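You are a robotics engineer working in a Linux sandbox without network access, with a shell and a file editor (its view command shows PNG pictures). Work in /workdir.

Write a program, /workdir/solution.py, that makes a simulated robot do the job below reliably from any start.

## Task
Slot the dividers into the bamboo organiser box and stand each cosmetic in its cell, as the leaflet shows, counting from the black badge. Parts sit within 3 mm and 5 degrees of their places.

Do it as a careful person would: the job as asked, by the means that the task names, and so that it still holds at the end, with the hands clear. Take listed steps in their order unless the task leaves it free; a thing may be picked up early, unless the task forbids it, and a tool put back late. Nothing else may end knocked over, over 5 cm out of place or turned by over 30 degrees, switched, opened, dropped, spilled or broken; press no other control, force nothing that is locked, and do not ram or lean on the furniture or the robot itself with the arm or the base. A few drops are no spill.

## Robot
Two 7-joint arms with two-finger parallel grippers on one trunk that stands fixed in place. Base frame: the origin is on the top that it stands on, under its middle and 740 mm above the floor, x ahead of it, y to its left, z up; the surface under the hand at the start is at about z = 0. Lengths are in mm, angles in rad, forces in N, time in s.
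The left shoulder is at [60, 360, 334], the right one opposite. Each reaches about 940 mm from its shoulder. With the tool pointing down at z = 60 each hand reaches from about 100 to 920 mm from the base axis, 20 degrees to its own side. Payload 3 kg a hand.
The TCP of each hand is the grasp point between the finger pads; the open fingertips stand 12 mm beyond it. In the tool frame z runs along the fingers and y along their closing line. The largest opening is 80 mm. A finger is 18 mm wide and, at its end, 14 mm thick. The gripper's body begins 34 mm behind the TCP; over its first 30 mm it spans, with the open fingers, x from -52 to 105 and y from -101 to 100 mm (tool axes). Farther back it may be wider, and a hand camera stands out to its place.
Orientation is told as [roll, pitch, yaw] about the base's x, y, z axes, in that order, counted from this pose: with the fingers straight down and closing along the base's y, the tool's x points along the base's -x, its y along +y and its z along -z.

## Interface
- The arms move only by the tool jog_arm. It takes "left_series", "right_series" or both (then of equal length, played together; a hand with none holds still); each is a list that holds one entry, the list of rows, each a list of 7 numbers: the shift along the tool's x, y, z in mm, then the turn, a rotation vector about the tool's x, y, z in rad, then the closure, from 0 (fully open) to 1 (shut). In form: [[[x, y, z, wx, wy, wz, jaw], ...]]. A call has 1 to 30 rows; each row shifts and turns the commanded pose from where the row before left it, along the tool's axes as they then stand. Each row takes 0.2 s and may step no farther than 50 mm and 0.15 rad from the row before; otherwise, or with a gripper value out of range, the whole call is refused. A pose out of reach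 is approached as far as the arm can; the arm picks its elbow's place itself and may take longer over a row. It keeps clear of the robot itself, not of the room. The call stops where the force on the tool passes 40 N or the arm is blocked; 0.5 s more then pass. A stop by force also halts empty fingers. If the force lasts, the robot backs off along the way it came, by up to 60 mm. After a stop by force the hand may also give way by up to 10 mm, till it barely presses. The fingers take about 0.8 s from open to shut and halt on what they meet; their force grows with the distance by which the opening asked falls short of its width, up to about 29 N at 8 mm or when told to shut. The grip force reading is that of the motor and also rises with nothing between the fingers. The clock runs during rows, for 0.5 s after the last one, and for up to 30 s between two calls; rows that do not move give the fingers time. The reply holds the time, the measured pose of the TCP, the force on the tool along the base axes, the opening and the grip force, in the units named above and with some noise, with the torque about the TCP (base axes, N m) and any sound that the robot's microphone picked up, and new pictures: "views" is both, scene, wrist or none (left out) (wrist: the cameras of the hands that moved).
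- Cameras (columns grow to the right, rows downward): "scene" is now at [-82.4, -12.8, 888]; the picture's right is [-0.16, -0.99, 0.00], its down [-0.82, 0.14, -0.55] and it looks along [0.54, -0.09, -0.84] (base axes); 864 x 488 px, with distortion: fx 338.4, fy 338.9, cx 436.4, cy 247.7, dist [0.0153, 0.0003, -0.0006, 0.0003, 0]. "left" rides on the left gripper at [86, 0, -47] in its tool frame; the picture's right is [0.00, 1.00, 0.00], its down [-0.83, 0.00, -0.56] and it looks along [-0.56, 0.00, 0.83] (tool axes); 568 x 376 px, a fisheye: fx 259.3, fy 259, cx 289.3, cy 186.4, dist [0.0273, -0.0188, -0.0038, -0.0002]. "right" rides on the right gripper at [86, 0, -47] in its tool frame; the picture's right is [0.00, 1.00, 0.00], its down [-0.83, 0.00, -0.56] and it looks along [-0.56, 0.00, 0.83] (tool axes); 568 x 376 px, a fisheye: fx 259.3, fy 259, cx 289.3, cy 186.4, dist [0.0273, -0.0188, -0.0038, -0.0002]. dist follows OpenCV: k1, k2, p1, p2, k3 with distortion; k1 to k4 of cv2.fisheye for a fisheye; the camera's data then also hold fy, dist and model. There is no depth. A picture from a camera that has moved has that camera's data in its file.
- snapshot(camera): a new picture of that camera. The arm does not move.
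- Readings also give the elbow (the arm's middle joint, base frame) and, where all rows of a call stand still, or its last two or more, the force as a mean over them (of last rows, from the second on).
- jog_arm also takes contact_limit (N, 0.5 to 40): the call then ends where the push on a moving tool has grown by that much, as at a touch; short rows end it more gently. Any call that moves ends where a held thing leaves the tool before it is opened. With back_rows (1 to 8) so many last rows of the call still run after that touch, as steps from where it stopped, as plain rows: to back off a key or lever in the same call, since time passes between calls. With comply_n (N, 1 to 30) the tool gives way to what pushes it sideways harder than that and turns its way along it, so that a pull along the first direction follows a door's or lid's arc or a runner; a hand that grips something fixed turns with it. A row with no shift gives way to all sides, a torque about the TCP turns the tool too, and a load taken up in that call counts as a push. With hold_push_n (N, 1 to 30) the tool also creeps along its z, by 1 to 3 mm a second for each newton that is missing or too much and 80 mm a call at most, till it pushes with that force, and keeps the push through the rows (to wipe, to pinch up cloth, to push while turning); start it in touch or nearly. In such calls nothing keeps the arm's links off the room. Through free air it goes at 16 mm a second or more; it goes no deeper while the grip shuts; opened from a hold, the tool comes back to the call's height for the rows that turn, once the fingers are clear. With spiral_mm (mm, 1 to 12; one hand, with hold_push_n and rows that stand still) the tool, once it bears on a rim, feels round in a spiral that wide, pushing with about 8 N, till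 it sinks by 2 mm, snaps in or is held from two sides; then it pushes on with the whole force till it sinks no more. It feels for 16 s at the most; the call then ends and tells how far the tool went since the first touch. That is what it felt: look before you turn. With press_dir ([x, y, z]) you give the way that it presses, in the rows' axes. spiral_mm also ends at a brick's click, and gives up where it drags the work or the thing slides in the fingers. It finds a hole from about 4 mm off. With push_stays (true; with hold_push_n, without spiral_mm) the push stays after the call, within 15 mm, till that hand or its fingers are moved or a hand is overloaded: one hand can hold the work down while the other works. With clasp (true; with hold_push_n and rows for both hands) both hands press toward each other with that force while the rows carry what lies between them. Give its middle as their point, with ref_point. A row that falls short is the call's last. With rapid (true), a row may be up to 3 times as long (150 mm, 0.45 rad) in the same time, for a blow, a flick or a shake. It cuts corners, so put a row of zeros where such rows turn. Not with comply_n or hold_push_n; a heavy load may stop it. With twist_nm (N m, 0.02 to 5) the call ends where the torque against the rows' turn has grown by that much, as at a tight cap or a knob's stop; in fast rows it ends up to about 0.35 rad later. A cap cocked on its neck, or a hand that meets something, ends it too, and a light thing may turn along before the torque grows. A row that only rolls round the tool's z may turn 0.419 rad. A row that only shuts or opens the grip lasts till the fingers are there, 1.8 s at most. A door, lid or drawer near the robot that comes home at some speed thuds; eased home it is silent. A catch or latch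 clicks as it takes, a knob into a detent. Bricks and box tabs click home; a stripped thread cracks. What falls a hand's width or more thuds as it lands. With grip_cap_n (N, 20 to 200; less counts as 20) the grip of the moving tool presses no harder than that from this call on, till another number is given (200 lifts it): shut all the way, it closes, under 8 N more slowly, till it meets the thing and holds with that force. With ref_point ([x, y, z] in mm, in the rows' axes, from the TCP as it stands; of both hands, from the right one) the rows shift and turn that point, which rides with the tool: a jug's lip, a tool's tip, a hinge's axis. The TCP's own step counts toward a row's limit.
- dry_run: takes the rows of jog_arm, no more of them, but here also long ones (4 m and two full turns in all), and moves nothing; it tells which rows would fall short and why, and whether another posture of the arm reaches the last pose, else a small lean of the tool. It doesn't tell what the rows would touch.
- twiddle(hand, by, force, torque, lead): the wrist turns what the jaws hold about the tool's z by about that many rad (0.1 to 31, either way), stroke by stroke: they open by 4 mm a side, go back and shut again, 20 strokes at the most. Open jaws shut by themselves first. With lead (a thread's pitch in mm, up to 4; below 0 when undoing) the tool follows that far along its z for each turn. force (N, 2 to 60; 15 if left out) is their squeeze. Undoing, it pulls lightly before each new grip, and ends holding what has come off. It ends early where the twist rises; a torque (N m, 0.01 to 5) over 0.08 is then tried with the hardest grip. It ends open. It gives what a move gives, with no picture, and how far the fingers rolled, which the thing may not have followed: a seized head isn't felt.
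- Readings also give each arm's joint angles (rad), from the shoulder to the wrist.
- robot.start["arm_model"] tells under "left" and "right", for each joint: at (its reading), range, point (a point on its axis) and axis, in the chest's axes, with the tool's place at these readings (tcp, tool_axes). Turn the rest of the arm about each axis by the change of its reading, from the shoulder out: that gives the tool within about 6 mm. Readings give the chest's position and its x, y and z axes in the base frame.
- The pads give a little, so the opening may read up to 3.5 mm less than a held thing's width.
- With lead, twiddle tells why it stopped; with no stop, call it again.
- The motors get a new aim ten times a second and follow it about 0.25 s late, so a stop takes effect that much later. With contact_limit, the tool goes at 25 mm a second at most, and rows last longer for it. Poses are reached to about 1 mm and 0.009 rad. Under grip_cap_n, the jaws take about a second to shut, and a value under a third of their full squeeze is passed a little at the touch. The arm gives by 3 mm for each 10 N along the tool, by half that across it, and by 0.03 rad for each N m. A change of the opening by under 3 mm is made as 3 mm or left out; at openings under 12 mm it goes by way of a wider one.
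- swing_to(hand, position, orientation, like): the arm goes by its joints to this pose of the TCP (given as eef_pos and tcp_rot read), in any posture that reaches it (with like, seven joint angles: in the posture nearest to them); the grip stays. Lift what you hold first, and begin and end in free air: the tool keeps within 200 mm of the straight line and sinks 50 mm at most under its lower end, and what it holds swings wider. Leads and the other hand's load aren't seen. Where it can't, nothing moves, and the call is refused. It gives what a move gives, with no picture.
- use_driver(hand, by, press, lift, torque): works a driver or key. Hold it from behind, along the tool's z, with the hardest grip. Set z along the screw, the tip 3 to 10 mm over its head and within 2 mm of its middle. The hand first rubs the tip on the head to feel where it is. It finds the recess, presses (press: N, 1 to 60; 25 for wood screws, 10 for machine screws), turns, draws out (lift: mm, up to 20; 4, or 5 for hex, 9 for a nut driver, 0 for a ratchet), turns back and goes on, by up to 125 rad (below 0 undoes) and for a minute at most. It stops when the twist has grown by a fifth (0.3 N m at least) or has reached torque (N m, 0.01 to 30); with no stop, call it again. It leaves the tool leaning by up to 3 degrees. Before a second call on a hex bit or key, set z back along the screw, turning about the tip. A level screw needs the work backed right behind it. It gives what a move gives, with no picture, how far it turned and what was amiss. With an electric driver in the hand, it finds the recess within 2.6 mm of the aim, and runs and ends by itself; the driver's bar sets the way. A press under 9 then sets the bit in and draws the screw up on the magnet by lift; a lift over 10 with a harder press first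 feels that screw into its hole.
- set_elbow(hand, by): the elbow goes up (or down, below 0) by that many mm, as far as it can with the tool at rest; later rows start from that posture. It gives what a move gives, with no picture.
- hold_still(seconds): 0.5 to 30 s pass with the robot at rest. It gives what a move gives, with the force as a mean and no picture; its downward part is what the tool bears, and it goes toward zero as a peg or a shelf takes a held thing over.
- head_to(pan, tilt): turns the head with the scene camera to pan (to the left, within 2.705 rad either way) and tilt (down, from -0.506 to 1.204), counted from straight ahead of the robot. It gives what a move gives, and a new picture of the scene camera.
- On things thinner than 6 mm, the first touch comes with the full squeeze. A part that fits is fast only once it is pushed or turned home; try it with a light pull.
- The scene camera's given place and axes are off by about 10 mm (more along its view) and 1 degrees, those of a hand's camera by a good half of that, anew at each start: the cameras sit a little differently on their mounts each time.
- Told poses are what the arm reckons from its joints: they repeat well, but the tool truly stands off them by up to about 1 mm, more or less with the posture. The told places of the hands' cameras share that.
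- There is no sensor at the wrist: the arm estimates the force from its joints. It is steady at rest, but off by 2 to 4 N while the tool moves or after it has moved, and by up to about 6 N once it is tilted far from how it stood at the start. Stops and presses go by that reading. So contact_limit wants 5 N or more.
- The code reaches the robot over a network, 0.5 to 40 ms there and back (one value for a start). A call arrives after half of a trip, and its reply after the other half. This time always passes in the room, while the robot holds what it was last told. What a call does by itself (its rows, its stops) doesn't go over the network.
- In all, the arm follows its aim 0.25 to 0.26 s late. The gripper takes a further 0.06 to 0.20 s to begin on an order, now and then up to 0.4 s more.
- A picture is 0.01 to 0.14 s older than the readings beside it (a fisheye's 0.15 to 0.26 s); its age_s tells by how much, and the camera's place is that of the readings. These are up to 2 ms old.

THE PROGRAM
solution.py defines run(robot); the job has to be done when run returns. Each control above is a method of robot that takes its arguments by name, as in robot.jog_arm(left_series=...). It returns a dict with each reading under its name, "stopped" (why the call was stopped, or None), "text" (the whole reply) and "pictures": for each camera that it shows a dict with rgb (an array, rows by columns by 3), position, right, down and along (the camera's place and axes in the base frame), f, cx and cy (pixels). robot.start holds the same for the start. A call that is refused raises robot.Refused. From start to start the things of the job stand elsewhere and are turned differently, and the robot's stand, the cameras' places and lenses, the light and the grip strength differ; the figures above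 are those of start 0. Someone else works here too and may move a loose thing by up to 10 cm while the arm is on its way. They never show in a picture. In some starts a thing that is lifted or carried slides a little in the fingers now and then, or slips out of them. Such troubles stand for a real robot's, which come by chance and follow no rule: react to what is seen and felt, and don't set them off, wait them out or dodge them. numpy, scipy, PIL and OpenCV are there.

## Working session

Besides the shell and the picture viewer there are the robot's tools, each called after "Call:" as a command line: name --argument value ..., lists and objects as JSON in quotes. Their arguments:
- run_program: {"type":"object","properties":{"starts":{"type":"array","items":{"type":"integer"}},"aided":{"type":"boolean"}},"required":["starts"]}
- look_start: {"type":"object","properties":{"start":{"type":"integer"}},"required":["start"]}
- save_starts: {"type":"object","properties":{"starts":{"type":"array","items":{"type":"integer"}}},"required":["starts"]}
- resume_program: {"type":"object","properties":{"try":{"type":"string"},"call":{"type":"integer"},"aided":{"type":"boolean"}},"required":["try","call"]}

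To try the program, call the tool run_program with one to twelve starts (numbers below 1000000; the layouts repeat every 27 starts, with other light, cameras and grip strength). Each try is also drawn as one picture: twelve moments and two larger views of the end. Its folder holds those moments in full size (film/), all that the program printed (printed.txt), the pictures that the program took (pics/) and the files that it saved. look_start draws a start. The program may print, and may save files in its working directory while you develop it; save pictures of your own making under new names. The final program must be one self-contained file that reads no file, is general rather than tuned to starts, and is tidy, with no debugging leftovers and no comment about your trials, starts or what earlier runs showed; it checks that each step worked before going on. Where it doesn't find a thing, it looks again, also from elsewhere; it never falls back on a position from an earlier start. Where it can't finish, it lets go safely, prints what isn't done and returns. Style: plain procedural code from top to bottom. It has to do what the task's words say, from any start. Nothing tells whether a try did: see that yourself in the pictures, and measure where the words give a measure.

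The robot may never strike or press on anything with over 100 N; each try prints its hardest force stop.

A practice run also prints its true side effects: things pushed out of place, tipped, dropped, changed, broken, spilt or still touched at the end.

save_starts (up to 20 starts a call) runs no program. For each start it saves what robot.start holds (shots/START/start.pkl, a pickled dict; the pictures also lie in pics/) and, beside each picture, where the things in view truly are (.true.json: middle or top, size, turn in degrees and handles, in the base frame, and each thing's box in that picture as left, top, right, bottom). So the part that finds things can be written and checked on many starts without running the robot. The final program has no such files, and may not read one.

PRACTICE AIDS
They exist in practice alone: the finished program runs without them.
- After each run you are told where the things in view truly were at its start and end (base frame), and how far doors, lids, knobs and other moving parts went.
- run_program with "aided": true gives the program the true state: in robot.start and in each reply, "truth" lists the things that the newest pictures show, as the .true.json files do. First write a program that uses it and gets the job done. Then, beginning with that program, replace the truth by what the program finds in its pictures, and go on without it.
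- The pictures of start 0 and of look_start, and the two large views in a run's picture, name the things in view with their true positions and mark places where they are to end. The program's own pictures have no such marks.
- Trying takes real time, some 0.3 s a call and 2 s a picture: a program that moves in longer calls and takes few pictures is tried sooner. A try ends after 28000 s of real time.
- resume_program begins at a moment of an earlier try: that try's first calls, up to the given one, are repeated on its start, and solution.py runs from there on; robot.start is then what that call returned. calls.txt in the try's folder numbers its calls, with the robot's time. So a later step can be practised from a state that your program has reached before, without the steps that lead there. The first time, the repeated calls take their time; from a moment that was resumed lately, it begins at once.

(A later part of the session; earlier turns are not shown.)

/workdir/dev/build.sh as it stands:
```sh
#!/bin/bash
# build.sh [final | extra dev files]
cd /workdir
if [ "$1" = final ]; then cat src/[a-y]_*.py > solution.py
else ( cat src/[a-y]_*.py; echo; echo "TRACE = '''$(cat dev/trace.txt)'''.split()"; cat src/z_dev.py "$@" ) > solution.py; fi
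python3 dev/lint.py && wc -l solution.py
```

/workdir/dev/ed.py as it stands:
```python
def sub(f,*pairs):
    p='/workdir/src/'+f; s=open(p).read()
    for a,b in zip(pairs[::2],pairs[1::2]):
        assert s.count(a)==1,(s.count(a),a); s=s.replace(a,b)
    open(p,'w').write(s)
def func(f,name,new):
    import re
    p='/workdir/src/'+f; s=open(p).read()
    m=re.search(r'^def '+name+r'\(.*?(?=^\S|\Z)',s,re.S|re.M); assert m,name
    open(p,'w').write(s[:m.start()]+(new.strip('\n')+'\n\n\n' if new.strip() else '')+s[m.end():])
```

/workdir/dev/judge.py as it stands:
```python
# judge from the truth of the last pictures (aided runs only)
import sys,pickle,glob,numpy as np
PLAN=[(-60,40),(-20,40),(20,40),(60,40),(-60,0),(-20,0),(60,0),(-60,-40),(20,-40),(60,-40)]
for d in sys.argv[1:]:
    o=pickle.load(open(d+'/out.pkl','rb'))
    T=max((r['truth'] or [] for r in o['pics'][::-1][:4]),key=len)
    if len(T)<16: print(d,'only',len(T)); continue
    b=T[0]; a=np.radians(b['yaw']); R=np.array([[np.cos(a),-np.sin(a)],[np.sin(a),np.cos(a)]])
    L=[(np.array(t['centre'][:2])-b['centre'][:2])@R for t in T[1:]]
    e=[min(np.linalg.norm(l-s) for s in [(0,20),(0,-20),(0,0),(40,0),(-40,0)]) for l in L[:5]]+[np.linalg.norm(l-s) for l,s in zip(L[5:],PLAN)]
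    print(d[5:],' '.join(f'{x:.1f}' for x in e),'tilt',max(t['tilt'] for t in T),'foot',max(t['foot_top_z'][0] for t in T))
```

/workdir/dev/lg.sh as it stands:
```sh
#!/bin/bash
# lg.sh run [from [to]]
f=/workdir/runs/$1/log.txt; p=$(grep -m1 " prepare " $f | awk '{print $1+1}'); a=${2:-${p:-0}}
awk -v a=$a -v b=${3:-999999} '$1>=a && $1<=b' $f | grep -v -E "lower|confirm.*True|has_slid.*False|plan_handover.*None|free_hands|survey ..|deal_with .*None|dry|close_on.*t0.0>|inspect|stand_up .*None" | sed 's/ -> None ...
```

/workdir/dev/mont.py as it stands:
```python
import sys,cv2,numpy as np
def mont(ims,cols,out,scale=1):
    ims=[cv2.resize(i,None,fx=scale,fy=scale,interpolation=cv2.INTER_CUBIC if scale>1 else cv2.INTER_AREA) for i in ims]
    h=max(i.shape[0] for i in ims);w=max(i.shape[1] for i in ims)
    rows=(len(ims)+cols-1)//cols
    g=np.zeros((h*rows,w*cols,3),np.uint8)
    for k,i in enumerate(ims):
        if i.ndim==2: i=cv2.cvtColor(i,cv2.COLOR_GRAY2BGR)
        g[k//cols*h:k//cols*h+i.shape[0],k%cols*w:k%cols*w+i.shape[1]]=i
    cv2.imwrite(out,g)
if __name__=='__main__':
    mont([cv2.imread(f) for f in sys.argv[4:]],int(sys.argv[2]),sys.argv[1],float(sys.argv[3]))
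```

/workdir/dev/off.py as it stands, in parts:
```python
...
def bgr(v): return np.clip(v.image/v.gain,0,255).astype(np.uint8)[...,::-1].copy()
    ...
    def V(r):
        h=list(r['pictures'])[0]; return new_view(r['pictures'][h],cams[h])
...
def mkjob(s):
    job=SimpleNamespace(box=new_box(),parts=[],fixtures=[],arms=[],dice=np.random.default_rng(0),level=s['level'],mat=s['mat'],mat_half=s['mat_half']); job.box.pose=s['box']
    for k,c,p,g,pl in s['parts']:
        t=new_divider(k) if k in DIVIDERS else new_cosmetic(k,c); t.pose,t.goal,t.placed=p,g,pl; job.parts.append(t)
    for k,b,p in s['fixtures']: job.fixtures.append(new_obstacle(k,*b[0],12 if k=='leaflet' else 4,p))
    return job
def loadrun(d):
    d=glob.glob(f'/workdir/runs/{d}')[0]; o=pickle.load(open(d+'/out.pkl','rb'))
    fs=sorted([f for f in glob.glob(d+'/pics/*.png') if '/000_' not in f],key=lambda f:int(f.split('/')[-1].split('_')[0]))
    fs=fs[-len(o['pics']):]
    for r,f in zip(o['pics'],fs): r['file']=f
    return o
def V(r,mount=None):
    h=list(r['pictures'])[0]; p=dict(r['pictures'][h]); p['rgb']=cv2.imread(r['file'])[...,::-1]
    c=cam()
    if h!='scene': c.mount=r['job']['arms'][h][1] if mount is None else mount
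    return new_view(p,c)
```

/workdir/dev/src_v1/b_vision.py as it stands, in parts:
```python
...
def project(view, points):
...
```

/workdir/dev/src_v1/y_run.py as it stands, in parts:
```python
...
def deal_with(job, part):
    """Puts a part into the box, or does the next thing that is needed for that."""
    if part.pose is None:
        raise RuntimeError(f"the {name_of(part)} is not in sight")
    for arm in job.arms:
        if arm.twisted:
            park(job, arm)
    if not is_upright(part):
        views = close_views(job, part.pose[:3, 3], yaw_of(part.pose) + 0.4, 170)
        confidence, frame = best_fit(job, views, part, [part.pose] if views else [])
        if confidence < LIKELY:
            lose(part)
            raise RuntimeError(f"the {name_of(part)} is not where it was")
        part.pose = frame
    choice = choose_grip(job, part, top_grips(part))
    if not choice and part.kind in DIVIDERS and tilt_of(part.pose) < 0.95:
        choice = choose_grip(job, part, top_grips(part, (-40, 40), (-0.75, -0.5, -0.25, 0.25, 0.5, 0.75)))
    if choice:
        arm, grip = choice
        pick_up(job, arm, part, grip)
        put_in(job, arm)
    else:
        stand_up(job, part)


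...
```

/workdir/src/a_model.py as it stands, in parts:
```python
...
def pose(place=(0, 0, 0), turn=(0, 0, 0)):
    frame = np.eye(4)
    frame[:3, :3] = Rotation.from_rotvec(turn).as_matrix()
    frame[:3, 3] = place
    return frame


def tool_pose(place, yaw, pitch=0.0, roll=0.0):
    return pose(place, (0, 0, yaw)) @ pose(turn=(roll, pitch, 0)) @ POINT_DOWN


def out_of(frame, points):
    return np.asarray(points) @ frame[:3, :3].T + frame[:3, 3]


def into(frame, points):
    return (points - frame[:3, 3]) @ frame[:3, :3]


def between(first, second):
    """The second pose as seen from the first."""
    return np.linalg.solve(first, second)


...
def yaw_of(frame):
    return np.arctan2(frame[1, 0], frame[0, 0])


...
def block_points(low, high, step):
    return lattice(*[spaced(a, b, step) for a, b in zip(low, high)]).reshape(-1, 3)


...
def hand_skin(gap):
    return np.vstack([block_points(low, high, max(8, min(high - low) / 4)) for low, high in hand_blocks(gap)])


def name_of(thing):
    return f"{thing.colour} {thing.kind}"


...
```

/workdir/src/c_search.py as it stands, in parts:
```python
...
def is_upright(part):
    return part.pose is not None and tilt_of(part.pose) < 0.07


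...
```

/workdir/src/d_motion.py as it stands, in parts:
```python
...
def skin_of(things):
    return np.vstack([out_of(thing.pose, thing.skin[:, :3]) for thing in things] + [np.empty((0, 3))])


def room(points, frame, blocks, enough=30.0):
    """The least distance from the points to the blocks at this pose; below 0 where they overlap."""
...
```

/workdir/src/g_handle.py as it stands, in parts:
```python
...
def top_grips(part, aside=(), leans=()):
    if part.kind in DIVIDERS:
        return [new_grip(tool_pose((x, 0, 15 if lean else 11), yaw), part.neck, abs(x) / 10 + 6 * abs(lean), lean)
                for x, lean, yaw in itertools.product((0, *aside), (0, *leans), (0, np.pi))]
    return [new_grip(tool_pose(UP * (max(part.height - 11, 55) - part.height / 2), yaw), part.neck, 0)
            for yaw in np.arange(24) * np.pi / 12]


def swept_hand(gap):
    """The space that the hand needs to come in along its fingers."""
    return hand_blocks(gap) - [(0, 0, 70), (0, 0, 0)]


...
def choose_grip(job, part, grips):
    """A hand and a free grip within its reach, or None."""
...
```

```bash
cd /workdir && N=40 W=230 dev/lg.sh 048_start88 | head -24; ls runs/051_start115 runs/051_start115/film | head -40
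```

```text
 135 INJECT long swivel -0.02 slide 1.5 x -2.2
 156 measure_grip long <[455. -41. 128.] y-140.6 t2.3> err[ 0. 0. -2.] true y-141.0 t2 -> True m [0.44 0.39 0. 0. ]
 176 INJECT long swivel -0.20 slide 2.2 x 0.1
 198 measure_grip long <[485. -14.7 129.3] y43.2 t13.6> err[-0. 0.3 -0.7] true y-137.0 t14 -> True m [0.32 0.5 0. 0. ]
 238 INJECT short swivel -0.37 slide 5.2 x 0.5
 259 measure_grip short <[463.4 -27.6 127.4] y167.8 t20.9> err[-0.6 0.4 0.4] true y-12.0 t20 -> True m [0.52 0.36 0. 0. ]
 279 INJECT short swivel 0.08 slide 4.4 x 0.3
 300 measure_grip short <[499.1 -57.9 128.6] y170.0 t9.0> err[0.1 0.1 0.6] true y-10.0 t8 -> True m [0.56 0.52 0. 0. ]
 342 measure_grip short <[438.3 -2.3 130.2] y-14.6 t12.2> err[0.3 0.7 0.2] true y-15.0 t13 -> True m [0.52 0.46 0. 0. ]
 380 INJECT purple varnish swivel 0.12 slide 1.3 x 0.3
 405 measure_grip purple varnish <[428.1 -45.3 148.7] y-89.5 t7.1> err[-0.9 -0.3 -0.3] true y-135.0 t7 -> True m [0.3 0.28 0.42 0.42]
 429 INJECT red varnish swivel -0.12 slide 3.0 x 0.8
 433 has_slid red varnish <[ 483.9 -100. 100.3] y83.7 t0.1> err[-0.1 2. 0.3] true y133.0 t7 -> True m [0.35]
 450 measure_grip red varnish <[481.4 -99.6 147.5] y-27.7 t6.3> err[-0.6 0.4 -0.5] true y21.0 t7 -> True m [0.34 0.35 0.37 0.41]
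 470 INJECT teal varnish swivel 0.03 slide 4.0 x -0.1
 474 has_slid teal varnish <[454.9 -72.9 100.5] y-21.5 t0.1> err[-0.1 0.1 4.5] true y149.0 t2 -> True m [0.89]
 490 measure_grip teal varnish <[454.4 -72.8 143.8] y85.5 t1.9> err[-0.6 0.2 -1.2] true y-105.0 t2 -> True m [0.26 0.27 0.43 0.47]
 515 INJECT yellow varnish swivel 0.10 slide 1.9 x -0.2
 545 measure_grip yellow varnish <[396.4 -18.2 146.9] y123.5 t6.3> err[ 0.4 -0.2 -1.1] true y-122.0 t7 -> True m [0.46 0.41 0.33 0.29]
 570 INJECT red lipstick swivel -0.11 slide 3.7 x 0.1
 574 has_slid red lipstick <[482.3 -44.3 100.9] y173.8 t0.2> err[0.3 2.7 1.9] true y125.0 t6 -> True m [0.48]
 591 measure_grip red lipstick <[479.1 -43.4 146.4] y63.4 t6.3> err[ 0.1 0.6 -0.6] true y15.0 t6 -> True m [0.45 0.44 0.33 0.35]
 613 INJECT orange lipstick swivel -0.11 slide 5.0 x -0.5
 624 confirm orange lipstick <[425.8 2.4 51. ] y136.3 t0.0> err[-0.2 -0.6 -1. ] true y117.0 t0 -> False m [0.72]
runs/051_start115:
calls.txt
film
film.png
pics
printed.txt
solution.py

runs/051_start115/film:
00_0s.png
01_43s.png
02_90s.png
03_172s.png
04_288s.png
05_460s.png
06_678s.png
07_836s.png
08_1040s.png
09_1351s.png
10_1667s.png
11_1993s.png
```

```bash
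cd /workdir && cat > dev/t41.py <<'E'
exec(open('/workdir/dev/off.py').read())
ims=[]
for d in ('048_start88','027_start20'):
    o=loadrun(d)
    st=[r['job'] for r in o['pics'] if r['job'] and any(k=='holder' for k,_,_ in r['job']['fixtures'])]
    job=mkjob(st[0])
    L=[f for f in job.fixtures if f.kind=='leaflet'][0]; pts=skin_of([L])
    print(d,'mat half',job.mat_half,'leaflet yaw rel',np.degrees(yaw_of(between(job.mat,L.pose))))
    for p in job.parts[:5]:
        print(name_of(p),into(job.mat,p.pose[:3,3]),np.degrees(yaw_of(between(job.mat,p.pose))).round(1))
    p=min(job.parts[2:5],key=lambda p:max(room(pts,p.pose@g.frame,swept_hand(26),60) for g in top_grips(p)))
    for x in (0,-20,20,-40,40):
      for yaw in (0,np.pi):
        row=[]
        for pitch in (0,-.2,.2,-.4,.4,-.6,.6):
            T=p.pose@tool_pose((x,0,11),yaw,pitch)
            row.append(room(pts,T,swept_hand(26),60))
        T=p.pose@tool_pose((x,0,11),yaw)
        hs=into(L.pose,out_of(T,hand_skin(26))); k=hs[:,2].argmin()
        print(x,round(yaw),np.round(row,1),'nearest hand pt in leaflet frame',hs[k], hand_skin(26)[k])
    for r in o['pics']:
        if 'read_leaflet' in r['stack']:
            v=V(r); im=cv2.resize(bgr(v),None,fx=1.4,fy=1.4)
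            b=block_points((-380,-75,0),(70,255,0),10); b=b[(np.abs(b[:,0]+155)>224)|(np.abs(b[:,1]-90)>164)]
            for u in project(v,out_of(L.pose,b)): cv2.circle(im,tuple(np.rint(u*1.4).astype(int).tolist()),2,(0,255,0),-1)
            ims.append(im)
            if len(ims)%2==0: break
cv2.imwrite('/workdir/dev/m.png',np.vstack([np.hstack(ims[:2]),np.hstack(ims[2:4])]))
E
python3 dev/t41.py
```

```text
048_start88 mat half [339.41 164.05] leaflet yaw rel 3.5033642257967723
white long divider [-231.1   -59.39   18.  ] 0.0
white long divider [-231.31 -114.22   18.  ] 180.0
black short divider [-230.85   55.47   18.  ] 180.0
black short divider [-230.85  110.44   18.  ] -0.0
black short divider [-230.98    0.44   18.  ] -179.9
0 0 [-0.6 -0.6  0.2 -0.6  0.9 -0.6 -3.4] nearest hand pt in leaflet frame [-387.76    7.23    6.66] [ 20. 101. -34.]
0 3 [-0.6  0.2 -0.6  0.9 -0.6 -3.4 -0.6] nearest hand pt in leaflet frame [-387.76    7.23    6.66] [ -20. -101.  -34.]
-20 0 [-0.6  1.4 -0.6  5.  -0.6 11.4 -4.3] nearest hand pt in leaflet frame [-407.73    7.83    5.6 ] [ 20. 101. -34.]
-20 3 [-0.6 -0.6  1.4 -0.6  5.  -4.3 11.4] nearest hand pt in leaflet frame [-407.73    7.83    5.6 ] [ -20. -101.  -34.]
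20 0 [ 0.4  0.2  1.6 -0.6  0.7 -4.3 -1.7] nearest hand pt in leaflet frame [-367.8     6.63    7.73] [ 20. 101. -34.]
20 3 [ 0.4  1.6  0.2  0.7 -0.6 -1.7 -4.3] nearest hand pt in leaflet frame [-367.8     6.63    7.73] [ -20. -101.  -34.]
-40 0 [ 7.8 15.2  0.3 23.  -0.6 30.8 -2.2] nearest hand pt in leaflet frame [-427.69    8.43    4.53] [ 20. 101. -34.]
-40 3 [ 7.8  0.3 15.2 -0.6 23.  -2.2 30.8] nearest hand pt in leaflet frame [-427.69    8.43    4.53] [ -20. -101.  -34.]
40 0 [ 1.6  1.4  2.5  0.3 -0.7 -2.2 -1.3] nearest hand pt in leaflet frame [-347.84    6.03    8.79] [ 20. 101. -34.]
40 3 [ 1.6  2.5  1.4 -0.7  0.3 -1.3 -2.2] nearest hand pt in leaflet frame [-347.84    6.03    8.79] [ -20. -101.  -34.]
027_start20 mat half [340. 164.] leaflet yaw rel 3.1850243839037677
white long divider [-232.17 -115.64   18.  ] 179.9
white long divider [-231.98  -60.74   18.  ] 180.0
black short divider [-231.61   54.07   18.  ] 0.0
black short divider [-231.59   -0.79   18.  ] -0.1
black short divider [-231.43  109.07   18.  ] -0.0
0 0 [-1.3  1.6 -1.8  6.7 -1.8 14.  -5.5] nearest hand pt in leaflet frame [-410.49    8.14    4.31] [ 20. 101. -34.]
0 3 [-1.3 -1.8  1.6 -1.8  6.7 -5.5 14. ] nearest hand pt in leaflet frame [-410.49    8.14    4.31] [ -20. -101.  -34.]
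-20 0 [10.6 17.9  3.  25.8 -1.8 33.6 -4.1] nearest hand pt in leaflet frame [-430.46    8.68    3.34] [ 20. 101. -34.]
-20 3 [10.6  3.  17.9 -1.8 25.8 -4.1 33.6] nearest hand pt in leaflet frame [-430.46    8.68    3.34] [ -20. -101.  -34.]
20 0 [-1.3 -1.8 -1.  -1.8 -0.5 -0.4 -2.5] nearest hand pt in leaflet frame [-390.52    7.59    5.28] [ 20. 101. -34.]
20 3 [-1.3 -1.  -1.8 -0.5 -1.8 -2.5 -0.4] nearest hand pt in leaflet frame [-390.52    7.59    5.28] [ -20. -101.  -34.]
-40 0 [25.8 37.8 15.8 45.6  5.3 53.5 -1.8] nearest hand pt in leaflet frame [-450.43    9.22    2.37] [ 20. 101. -34.]
-40 3 [25.8 15.8 37.8  5.3 45.6 -1.8 53.5] nearest hand pt in leaflet frame [-450.43    9.22    2.37] [ -20. -101.  -34.]
40 0 [-1.2 -1.2  0.2 -1.8 -0.7 -3.  -3.6] nearest hand pt in leaflet frame [-370.56    7.05    6.25] [ 20. 101. -34.]
40 3 [-1.2  0.2 -1.2 -0.7 -1.8 -3.6 -3. ] nearest hand pt in leaflet frame [-370.56    7.05    6.25] [ -20. -101.  -34.]Traceback (most recent call last):
  File "/workdir/dev/t41.py", line 23, in <module>
    v=V(r); im=cv2.resize(bgr(v),None,fx=1.4,fy=1.4)
  File "<string>", line 47, in V
KeyError: 'file'
```

View /workdir/dev/m.png

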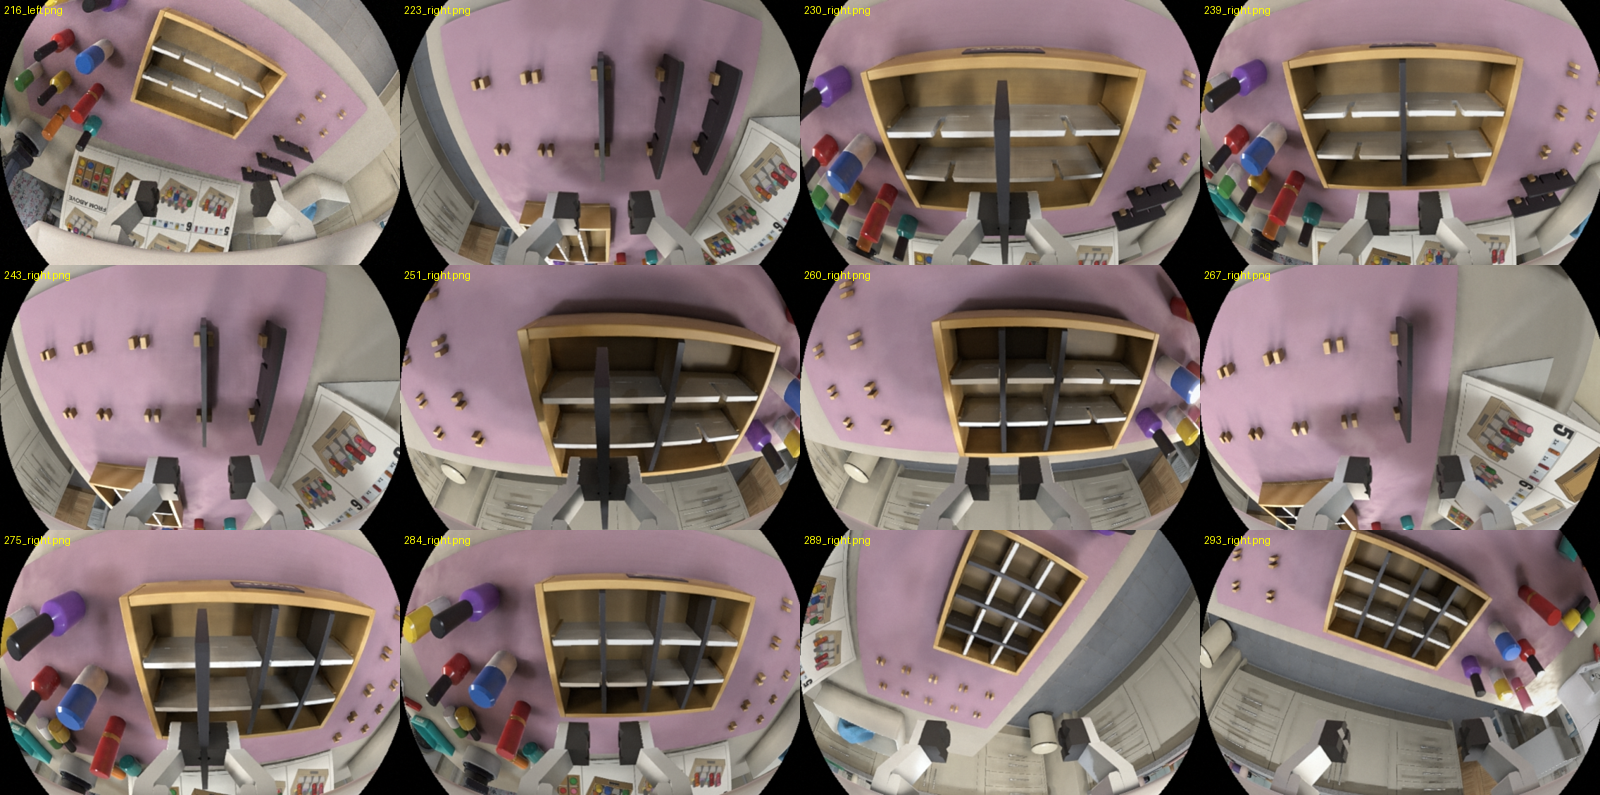

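```bash
cd /workdir && sed -i "s/('048_start88','027_start20')/('048_start88','048_start1201')/" dev/t41.py && python3 dev/t41.py | head -1; grep -E "choose_grip|close_on" runs/027_start20/log.txt | grep short | cut -c1-260
```

```text
048_start88 mat half [339.41 164.05] leaflet yaw rel 3.5033642257967723
 178    close_on black short divider <[ 505.  -329.5   25.7] y89.9 t0.0> err[-0.   0.5 -0.3] true y90.0 t0 -> None m [0.97 0.97]
 197    close_on black short divider <[ 449.9 -329.6   25.7] y89.9 t0.0> err[-0.1  0.4 -0.3] true y90.0 t0 -> None m [0.95 0.95]
 227    close_on black short divider <[ 394.8 -329.7   25.7] y89.9 t0.0> err[-0.2  0.3 -0.3] true y90.0 t0 -> None m [0.99 0.99]
```

View /workdir/dev/m.png

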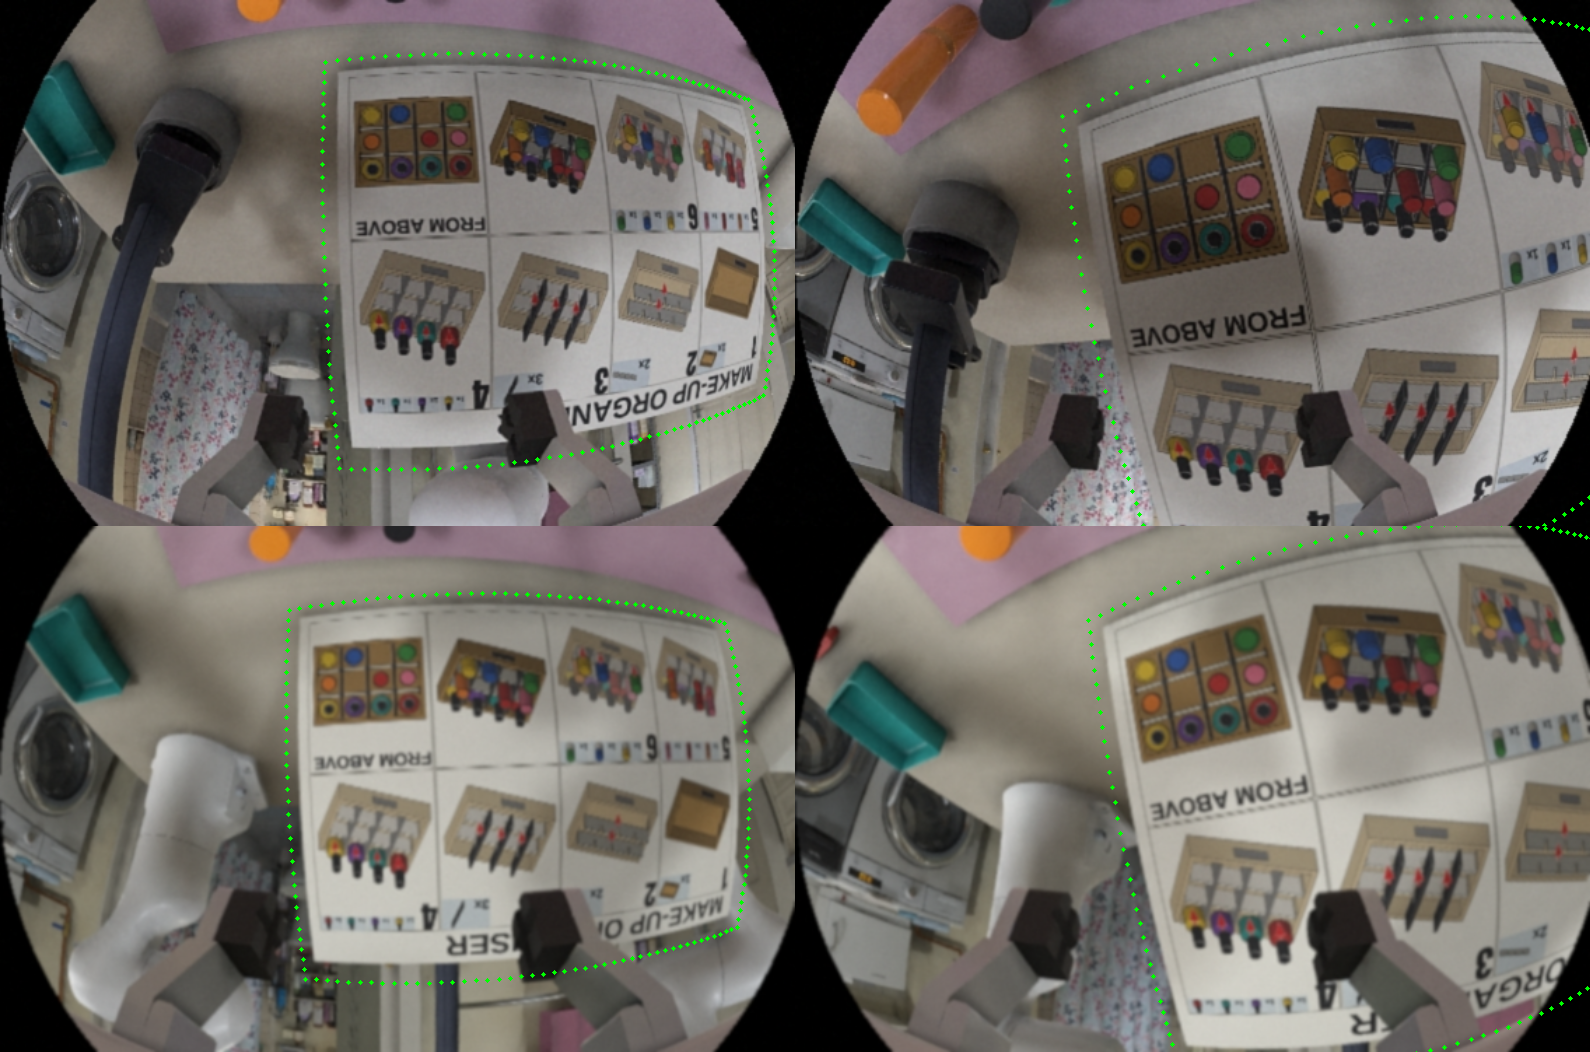

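```bash
cd /workdir && grep -n -A4 "^def is_upright" src/*.py; grep -E "pick_up|put_in" runs/027_start20/log.txt | grep short | cut -c1-260; cat dev/trace.txt
python3 - <<'E'
exec(open('/workdir/dev/ed.py').read())
sub('y_run.py','''        choice = choose_grip(job, part, top_grips(part, (-40, 40), (-0.75, -0.5, -0.25, 0.25, 0.5, 0.75)))
''','''        leans = () if is_upright(part) else (-0.75, -0.5, -0.25, 0.25, 0.5, 0.75)
        choice = choose_grip(job, part, top_grips(part, (-40, 40), leans))
''')
E
dev/build.sh; df -h /workdir | tail -1
```

```text
src/c_search.py:38:def is_upright(part):
src/c_search.py-39-    return part.pose is not None and tilt_of(part.pose) < 0.07
src/c_search.py-40-
src/c_search.py-41-
src/c_search.py-42-def discount_table(job, views):
calibrate read_leaflet survey deal_with inspect free_hands stand_up clear_neighbour set_down find_box_again prepare plan_handover drag_clear
unused: ['sys']
1843 solution.py
/dev/vda        252G  3.0G   79G   4% /
```

Call:
run_program --starts '[115,47,49]' --aided true

```text
start 115: the program ran to its end; ended at 916 s after 544 calls; force stops 0; side effects: none; picture: runs/052_start115/film.png
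truly, at the start (base frame, mm): bamboo organiser box middle [467.0, -28.0, 29.0], turned 135.0 degrees; long divider middle [672.0, -148.0, 26.0], turned 135.0 degrees; long divider middle [633.0, -187.0, 26.0], turned 135.0 degrees; short divider middle [590.0, -230.0, 26.0], turned 135.0 degrees; short divider middle [552.0, -269.0, 26.0], turned 135.0 degrees; short divider middle [513.0, -308.0, 26.0], turned 135.0 degrees; nail varnish middle [297.0, 113.0, 45.0], turned 135.0 degrees; nail varnish middle [240.0, -42.0, 45.0], turned 135.0 degrees; nail varnish middle [400.0, 117.0, 45.0], turned 135.0 degrees; nail varnish middle [244.0, 60.0, 45.0], turned 135.0 degrees; lipstick tube middle [301.0, 216.0, 46.0], turned 135.0 degrees; lipstick tube middle [293.0, 11.0, 46.0], turned 135.0 degrees; lipstick tube middle [191.0, 7.0, 46.0], turned 135.0 degrees; balm stick middle [194.0, 110.0, 39.0], turned 135.0 degrees; balm stick middle [346.0, 64.0, 39.0], turned 135.0 degrees; balm stick middle [350.0, 166.0, 39.0], turned 135.0 degrees
truly, at the end (base frame, mm): bamboo organiser box middle [468.0, -28.0, 29.0], turned 135.0 degrees; long divider middle [482.0, -14.0, 32.0], turned 135.0 degrees; long divider middle [454.0, -42.0, 32.0], turned 135.0 degrees; short divider middle [468.0, -28.0, 32.0], turned -135.0 degrees; short divider middle [496.0, -57.0, 32.0], turned -135.0 degrees; short divider middle [440.0, 1.0, 32.0], turned 45.0 degrees; nail varnish middle [482.0, -98.0, 51.0], turned 136.0 degrees; nail varnish middle [454.0, -71.0, 51.0], turned 155.0 degrees; nail varnish middle [426.0, -43.0, 51.0], turned 133.0 degrees; nail varnish middle [398.0, -13.0, 51.0], turned 132.0 degrees; lipstick tube middle [511.0, -71.0, 52.0], turned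 119.0 degrees; lipstick tube middle [482.0, -42.0, 52.0], turned 124.0 degrees; lipstick tube middle [425.0, 15.0, 52.0], turned 114.0 degrees; balm stick middle [539.0, -42.0, 45.0], turned -169.0 degrees; balm stick middle [482.0, 15.0, 45.0], turned 160.0 degrees; balm stick middle [455.0, 43.0, 45.0], turned 125.0 degrees
Setback: the green balm does not sit in its place.
All parts are in place.

start 47: the program ran to its end; ended at 1127 s after 852 calls; force stops 0; side effects: none; picture: runs/052_start47/film.png
truly, at the start (base frame, mm): bamboo organiser box middle [560.0, -100.0, 29.0], turned 90.0 degrees; long divider middle [620.0, -330.0, 26.0], turned 90.0 degrees; long divider middle [565.0, -330.0, 26.0], turned 90.0 degrees; short divider middle [505.0, -330.0, 26.0], turned 90.0 degrees; short divider middle [450.0, -330.0, 26.0], turned 90.0 degrees; short divider middle [395.0, -330.0, 26.0], turned 90.0 degrees; nail varnish middle [540.0, 120.0, 45.0], turned 90.0 degrees; nail varnish middle [390.0, 50.0, 45.0], turned 90.0 degrees; nail varnish middle [615.0, 50.0, 45.0], turned 90.0 degrees; nail varnish middle [465.0, 120.0, 45.0], turned 90.0 degrees; lipstick tube middle [615.0, 190.0, 46.0], turned 90.0 degrees; lipstick tube middle [465.0, 50.0, 46.0], turned 90.0 degrees; lipstick tube middle [390.0, 120.0, 46.0], turned 90.0 degrees; balm stick middle [465.0, 190.0, 39.0], turned 90.0 degrees; balm stick middle [540.0, 50.0, 39.0], turned 90.0 degrees; balm stick middle [615.0, 120.0, 39.0], turned 90.0 degrees
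truly, at the end (base frame, mm): bamboo organiser box middle [560.0, -101.0, 29.0], turned 90.0 degrees; long divider middle [580.0, -101.0, 32.0], turned 90.0 degrees; long divider middle [540.0, -101.0, 32.0], turned 90.0 degrees; short divider middle [560.0, -101.0, 32.0], turned 180.0 degrees; short divider middle [560.0, -141.0, 32.0], turned 0.0 degrees; short divider middle [560.0, -61.0, 32.0], turned 0.0 degrees; nail varnish middle [520.0, -162.0, 51.0], turned 94.0 degrees; nail varnish middle [520.0, -121.0, 51.0], turned 90.0 degrees; nail varnish middle [520.0, -82.0, 51.0], turned 86.0 degrees; nail varnish middle [520.0, -42.0, 51.0], turned 93.0 degrees; lipstick tube middle [560.0, -160.0, 52.0], turned -122.0 degrees; lipstick tube middle [560.0, -121.0, 52.0], turned 115.0 degrees; lipstick tube middle [560.0, -42.0, 52.0], turned 115.0 degrees; balm stick middle [600.0, -161.0, 45.0], turned 101.0 degrees; balm stick middle [601.0, -80.0, 45.0], turned 91.0 degrees; balm stick middle [600.0, -40.0, 45.0], turned 118.0 degrees
Setback: the pink lipstick slipped out of the fingers.
All parts are in place.

start 49: the program ran to its end; ended at 844 s after 525 calls; force stops 0; side effects: none; picture: runs/052_start49/film.png
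truly, at the start (base frame, mm): bamboo organiser box middle [560.0, -100.0, 29.0], turned 90.0 degrees; long divider middle [620.0, -330.0, 26.0], turned 90.0 degrees; long divider middle [565.0, -330.0, 26.0], turned 90.0 degrees; short divider middle [505.0, -330.0, 26.0], turned 90.0 degrees; short divider middle [450.0, -330.0, 26.0], turned 90.0 degrees; short divider middle [395.0, -330.0, 26.0], turned 90.0 degrees; nail varnish middle [540.0, 120.0, 45.0], turned 90.0 degrees; nail varnish middle [390.0, 50.0, 45.0], turned 90.0 degrees; nail varnish middle [615.0, 50.0, 45.0], turned 90.0 degrees; nail varnish middle [465.0, 120.0, 45.0], turned 90.0 degrees; lipstick tube middle [615.0, 190.0, 46.0], turned 90.0 degrees; lipstick tube middle [465.0, 50.0, 46.0], turned 90.0 degrees; lipstick tube middle [390.0, 120.0, 46.0], turned 90.0 degrees; balm stick middle [465.0, 190.0, 39.0], turned 90.0 degrees; balm stick middle [540.0, 50.0, 39.0], turned 90.0 degrees; balm stick middle [615.0, 120.0, 39.0], turned 90.0 degrees
truly, at the end (base frame, mm): bamboo organiser box middle [562.0, -102.0, 29.0], turned 90.0 degrees; long divider middle [582.0, -102.0, 32.0], turned 90.0 degrees; long divider middle [542.0, -102.0, 32.0], turned 90.0 degrees; short divider middle [562.0, -102.0, 32.0], turned -180.0 degrees; short divider middle [562.0, -142.0, 32.0], turned -180.0 degrees; short divider middle [562.0, -62.0, 32.0], turned 1.0 degrees; nail varnish middle [523.0, -161.0, 51.0], turned 88.0 degrees; nail varnish middle [522.0, -122.0, 51.0], turned 93.0 degrees; nail varnish middle [522.0, -82.0, 51.0], turned 87.0 degrees; nail varnish middle [522.0, -42.0, 51.0], turned 93.0 degrees; lipstick tube middle [562.0, -161.0, 52.0], turned 107.0 degrees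; lipstick tube middle [562.0, -122.0, 52.0], turned 117.0 degrees; lipstick tube middle [562.0, -42.0, 52.0], turned 117.0 degrees; balm stick middle [602.0, -161.0, 45.0], turned 119.0 degrees; balm stick middle [600.0, -81.0, 45.0], turned 90.0 degrees; balm stick middle [602.0, -42.0, 45.0], turned 27.0 degrees
Setback: the yellow balm does not sit in its place.
All parts are in place.
```

```bash
cd /workdir && python3 dev/judge.py runs/052*; for s in 115 49; do echo == $s; grep -E "balm" runs/052_start$s/log.txt | grep -v locate | cut -c1-170 | head -40; done; grep -E "short" runs/052_start115/log.txt | grep -v locate | cut -c1-170 | tail -9
```

```text
052_start115 0.2 0.2 0.0 0.8 0.8 0.7 0.6 1.0 1.1 0.8 0.2 0.8 0.3 0.6 1.2 tilt 0 foot 14.0
052_start47 0.0 0.0 0.0 0.0 0.0 1.0 0.0 1.0 1.0 1.0 0.0 1.0 0.0 1.4 1.0 tilt 1 foot 14.0
052_start49 0.0 0.0 0.0 0.0 0.0 1.4 0.0 0.0 0.0 1.0 0.0 0.0 1.0 2.2 0.0 tilt 0 foot 14.0
== 115
 397    close_on blue balm <[346.2  63.5  38.8] y-25.3 t0.0> err[ 0.2 -0.5 -0.2] true y135.0 t0 -> None m [0.74 0.74]
 402    has_slid blue balm <[481.9  15.   94.6] y-0.1 t0.2> err[-0.1  0.  -0.4] true y160.0 t1 -> False m [0.84]
 405    lower blue balm <[482.4  14.9  44.7] y-0.1 t0.2> err[  0.4  -0.1 -50.3] true y160.0 t1 -> True m []
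 409    confirm blue balm <[482.2  15.6  44.7] y135.1 t0.0> err[ 0.2  0.6 -0.3] true y160.0 t0 -> True m [0.89]
 409 deal_with (blue balm) -> None 0.5s
 416    close_on yellow balm <[349.9 165.5  38.8] y70.7 t0.0> err[-0.1 -0.5 -0.2] true y135.0 t0 -> None m [0.9 0.9]
 421    has_slid yellow balm <[453.7  42.3 114.9] y60.2 t0.0> err[-0.3 -0.7 -0.1] true y125.0 t1 -> False m [1.]
 424    lower yellow balm <[454.3  41.8  44.8] y60.2 t0.0> err[-27.7  26.8  -0.2] true y160.0 t0 -> True m []
 428    confirm yellow balm <[455.7  42.5  44.7] y135.1 t0.0> err[ 0.7 -0.5 -0.3] true y125.0 t0 -> True m [0.77]
 428 deal_with (yellow balm) -> None 0.5s
 439    close_on green balm <[194.4 109.5  38.8] y-55.8 t0.0> err[ 0.4 -0.5 -0.2] true y135.0 t0 -> None m [0.79 0.79]
 445    has_slid green balm <[538.7 -41.9 129.7] y0.2 t0.0> err[ 0.7 -0.9 -1.3] true y-169.0 t2 -> False m [0.88]
 448    lower green balm <[538.9 -41.2  44.6] y0.2 t0.1> err[ 56.9 -56.2  -0.4] true y160.0 t0 -> True m []
 452    confirm green balm <[538.9 -39.   44.7] y135.1 t0.0> err[-0.1 -0.  -0.3] true y-169.0 t0 -> False m [0.68]
 469    confirm green balm <[538.6 -39.5  44.7] y135.1 t0.0> err[-0.4 -0.5 -0.3] true y-169.0 t0 -> False m [0.82]
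 469 inspect ((green balm)) -> None 0.6s
 469 ERR deal_with the green balm does not sit in its place
 514    close_on green balm <[538.4 -39.9  44.7] y135.1 t0.0> err[-0.6 -0.9 -0.3] true y-169.0 t0 -> None m [0.89 0.88]
 519    has_slid green balm <[538.7 -41.7  94.8] y135.2 t0.2> err[-0.3 -0.7 -0.2] true y-169.0 t1 -> False m [0.84]
 522    lower green balm <[539.4 -42.3  44.8] y134.7 t0.2> err[  0.4  -1.3 -50.2] true y-169.0 t1 -> True m []
 526    confirm green balm <[539.6 -42.3  44.7] y134.9 t0.0> err[ 0.6 -0.3 -0.3] true y-169.0 t0 -> True m [0.85]
 526 deal_with (green balm) -> None 0.4s
 543    confirm green balm <[539.4 -42.1  44.7] y135.1 t0.0> err[ 0.4 -0.1 -0.3] true y-169.0 t0 -> True m [0.82]
 543    confirm blue balm <[482.5  15.4  44.7] y135.1 t0.0> err[ 0.5  0.4 -0.3] true y160.0 t0 -> True m [0.79]
 543    confirm yellow balm <[455.4  42.8  44.7] y135.1 t0.0> err[ 0.4 -0.2 -0.3] true y125.0 t0 -> True m [0.8]
 543 inspect ((red varnish,teal varnish,purple varnish,yellow varnish,pink lipstick,red lipstick,orange lipstick,green balm,blue balm,yellow balm)) -> None 1.2s
== 49
 382    close_on blue balm <[540.   50.   37.9] y-82.7 t0.0> err[-0.  -0.  -1.1] true y90.0 t0 -> None m [0.83 0.82]
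 387    has_slid blue balm <[602.  -79.5  94.6] y-82.2 t0.3> err[ 1.   0.5 -1.4] true y90.0 t1 -> False m [0.8]
 390    lower blue balm <[601.5 -80.2  44. ] y-82.2 t0.3> err[  0.5  -0.2 -52. ] true y90.0 t1 -> True m []
 394    confirm blue balm <[600.4 -80.   43.9] y90.4 t0.0> err[ 0.4  1.  -1.1] true y90.0 t0 -> True m [0.72]
 394 deal_with (blue balm) -> None 0.5s
 400    close_on yellow balm <[614.7 120.9  37.9] y-55.8 t0.0> err[-0.3  0.9 -1.1] true y90.0 t0 -> None m [0.88 0.89]
 405    has_slid yellow balm <[602.  -39.9 129.6] y-119.3 t0.2> err[ 0.   1.1 -1.4] true y27.0 t1 -> False m [0.98]
 408    lower yellow balm <[603.  -40.1  44.1] y-119.4 t0.2> err[ 3.  40.9 -0.9] true y90.0 t0 -> True m []
 412    confirm yellow balm <[604.2 -40.4  43.9] y90.4 t0.0> err[ 0.2  0.6 -1.1] true y27.0 t0 -> False m [0.8]
 431    confirm yellow balm <[603.6 -41.3  43.9] y90.5 t0.0> err[-0.4 -0.3 -1.1] true y27.0 t0 -> False m [0.69]
 431 inspect ((yellow balm)) -> None 0.6s
 431 ERR deal_with the yellow balm does not sit in its place
 473    close_on yellow balm <[603.9 -41.5  43.9] y90.5 t0.0> err[-0.1 -0.5 -1.1] true y27.0 t0 -> None m [0.73 0.75]
 478    has_slid yellow balm <[602.  -40.8 108.8] y90.2 t0.2> err[-0.   0.2 -1.2] true y26.0 t1 -> False m [0.66]
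 481    lower yellow balm <[601.8 -41.7  44. ] y90.6 t0.2> err[ 1.8 39.3 -1. ] true y90.0 t0 -> True m []
 485    confirm yellow balm <[602.4 -42.6  44. ] y90.5 t0.0> err[ 0.4 -0.6 -1. ] true y27.0 t0 -> True m [0.75]
 485 deal_with (yellow balm) -> None 0.4s
 493    close_on green balm <[464.9 190.7  37.9] y-102.4 t0.0> err[-0.1  0.7 -1.1] true y90.0 t0 -> None m [0.77 0.81]
 498    has_slid green balm <[ 602.  -162.1   94.3] y-74.6 t0.4> err[ 0.   0.9 -1.7] true y118.0 t0 -> False m [0.95]
 501    lower green balm <[ 602.3 -160.4   43.6] y-74.1 t0.2> err[  0.3   2.6 -52.4] true y118.0 t0 -> True m []
 505    confirm green balm <[ 602.  -159.9   44. ] y90.7 t0.0> err[ 0.   1.1 -1. ] true y119.0 t0 -> True m [0.8]
 505 deal_with (green balm) -> None 0.5s
 523    confirm green balm <[ 602.1 -161.6   44. ] y90.5 t0.0> err[ 0.1 -0.6 -1. ] true y119.0 t0 -> True m [0.81]
 523    confirm blue balm <[600.1 -81.   44. ] y90.5 t0.0> err[ 0.1 -0.  -1. ] true y90.0 t0 -> True m [0.78]
 523    confirm yellow balm <[602.  -42.2  44. ] y90.5 t0.0> err[ 0.  -0.2 -1. ] true y27.0 t0 -> True m [0.74]
 523 inspect ((red varnish,teal varnish,purple varnish,yellow varnish,pink lipstick,red lipstick,orange lipstick,green balm,blue balm,yellow balm)) -> None 1.2s
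 228    close_on black short divider <[ 512.5 -307.8   25.8] y-45.1 t0.0> err[-0.5  0.2 -0.2] true y135.0 t0 -> None m [0.99 0.99]
 233    has_slid black short divider <[440.4   0.5  82.1] y-134.8 t0.2> err[0.4 0.5 0.1] true y45.0 t0 -> False m [0.96]
 237    lower black short divider <[439.9   0.9  32. ] y-135.2 t0.4> err[-29.1  28.9  -0. ] true y-135.0 t0 -> True m []
 241    confirm black short divider <[439.6   0.7  31.7] y-135.2 t0.0> err[-0.4 -0.3 -0.3] true y45.0 t0 -> True m [0.8]
 241 deal_with (black short divider) -> None 0.4s
 259    confirm black short divider <[496.3 -56.6  32.3] y-135.1 t0.1> err[0.3 0.4 0.3] true y-135.0 t0 -> True m [0.8]
 259    confirm black short divider <[468.2 -28.2  32.1] y-134.9 t0.2> err[ 0.2 -0.2  0.1] true y-135.0 t0 -> True m [0.75]
 259    confirm black short divider <[439.7   0.5  32.3] y-135.2 t0.2> err[-0.3 -0.5  0.3] true y45.0 t0 -> True m [0.78]
 259 inspect ((black short divider,black short divider,black short divider)) -> None 0.6s
```

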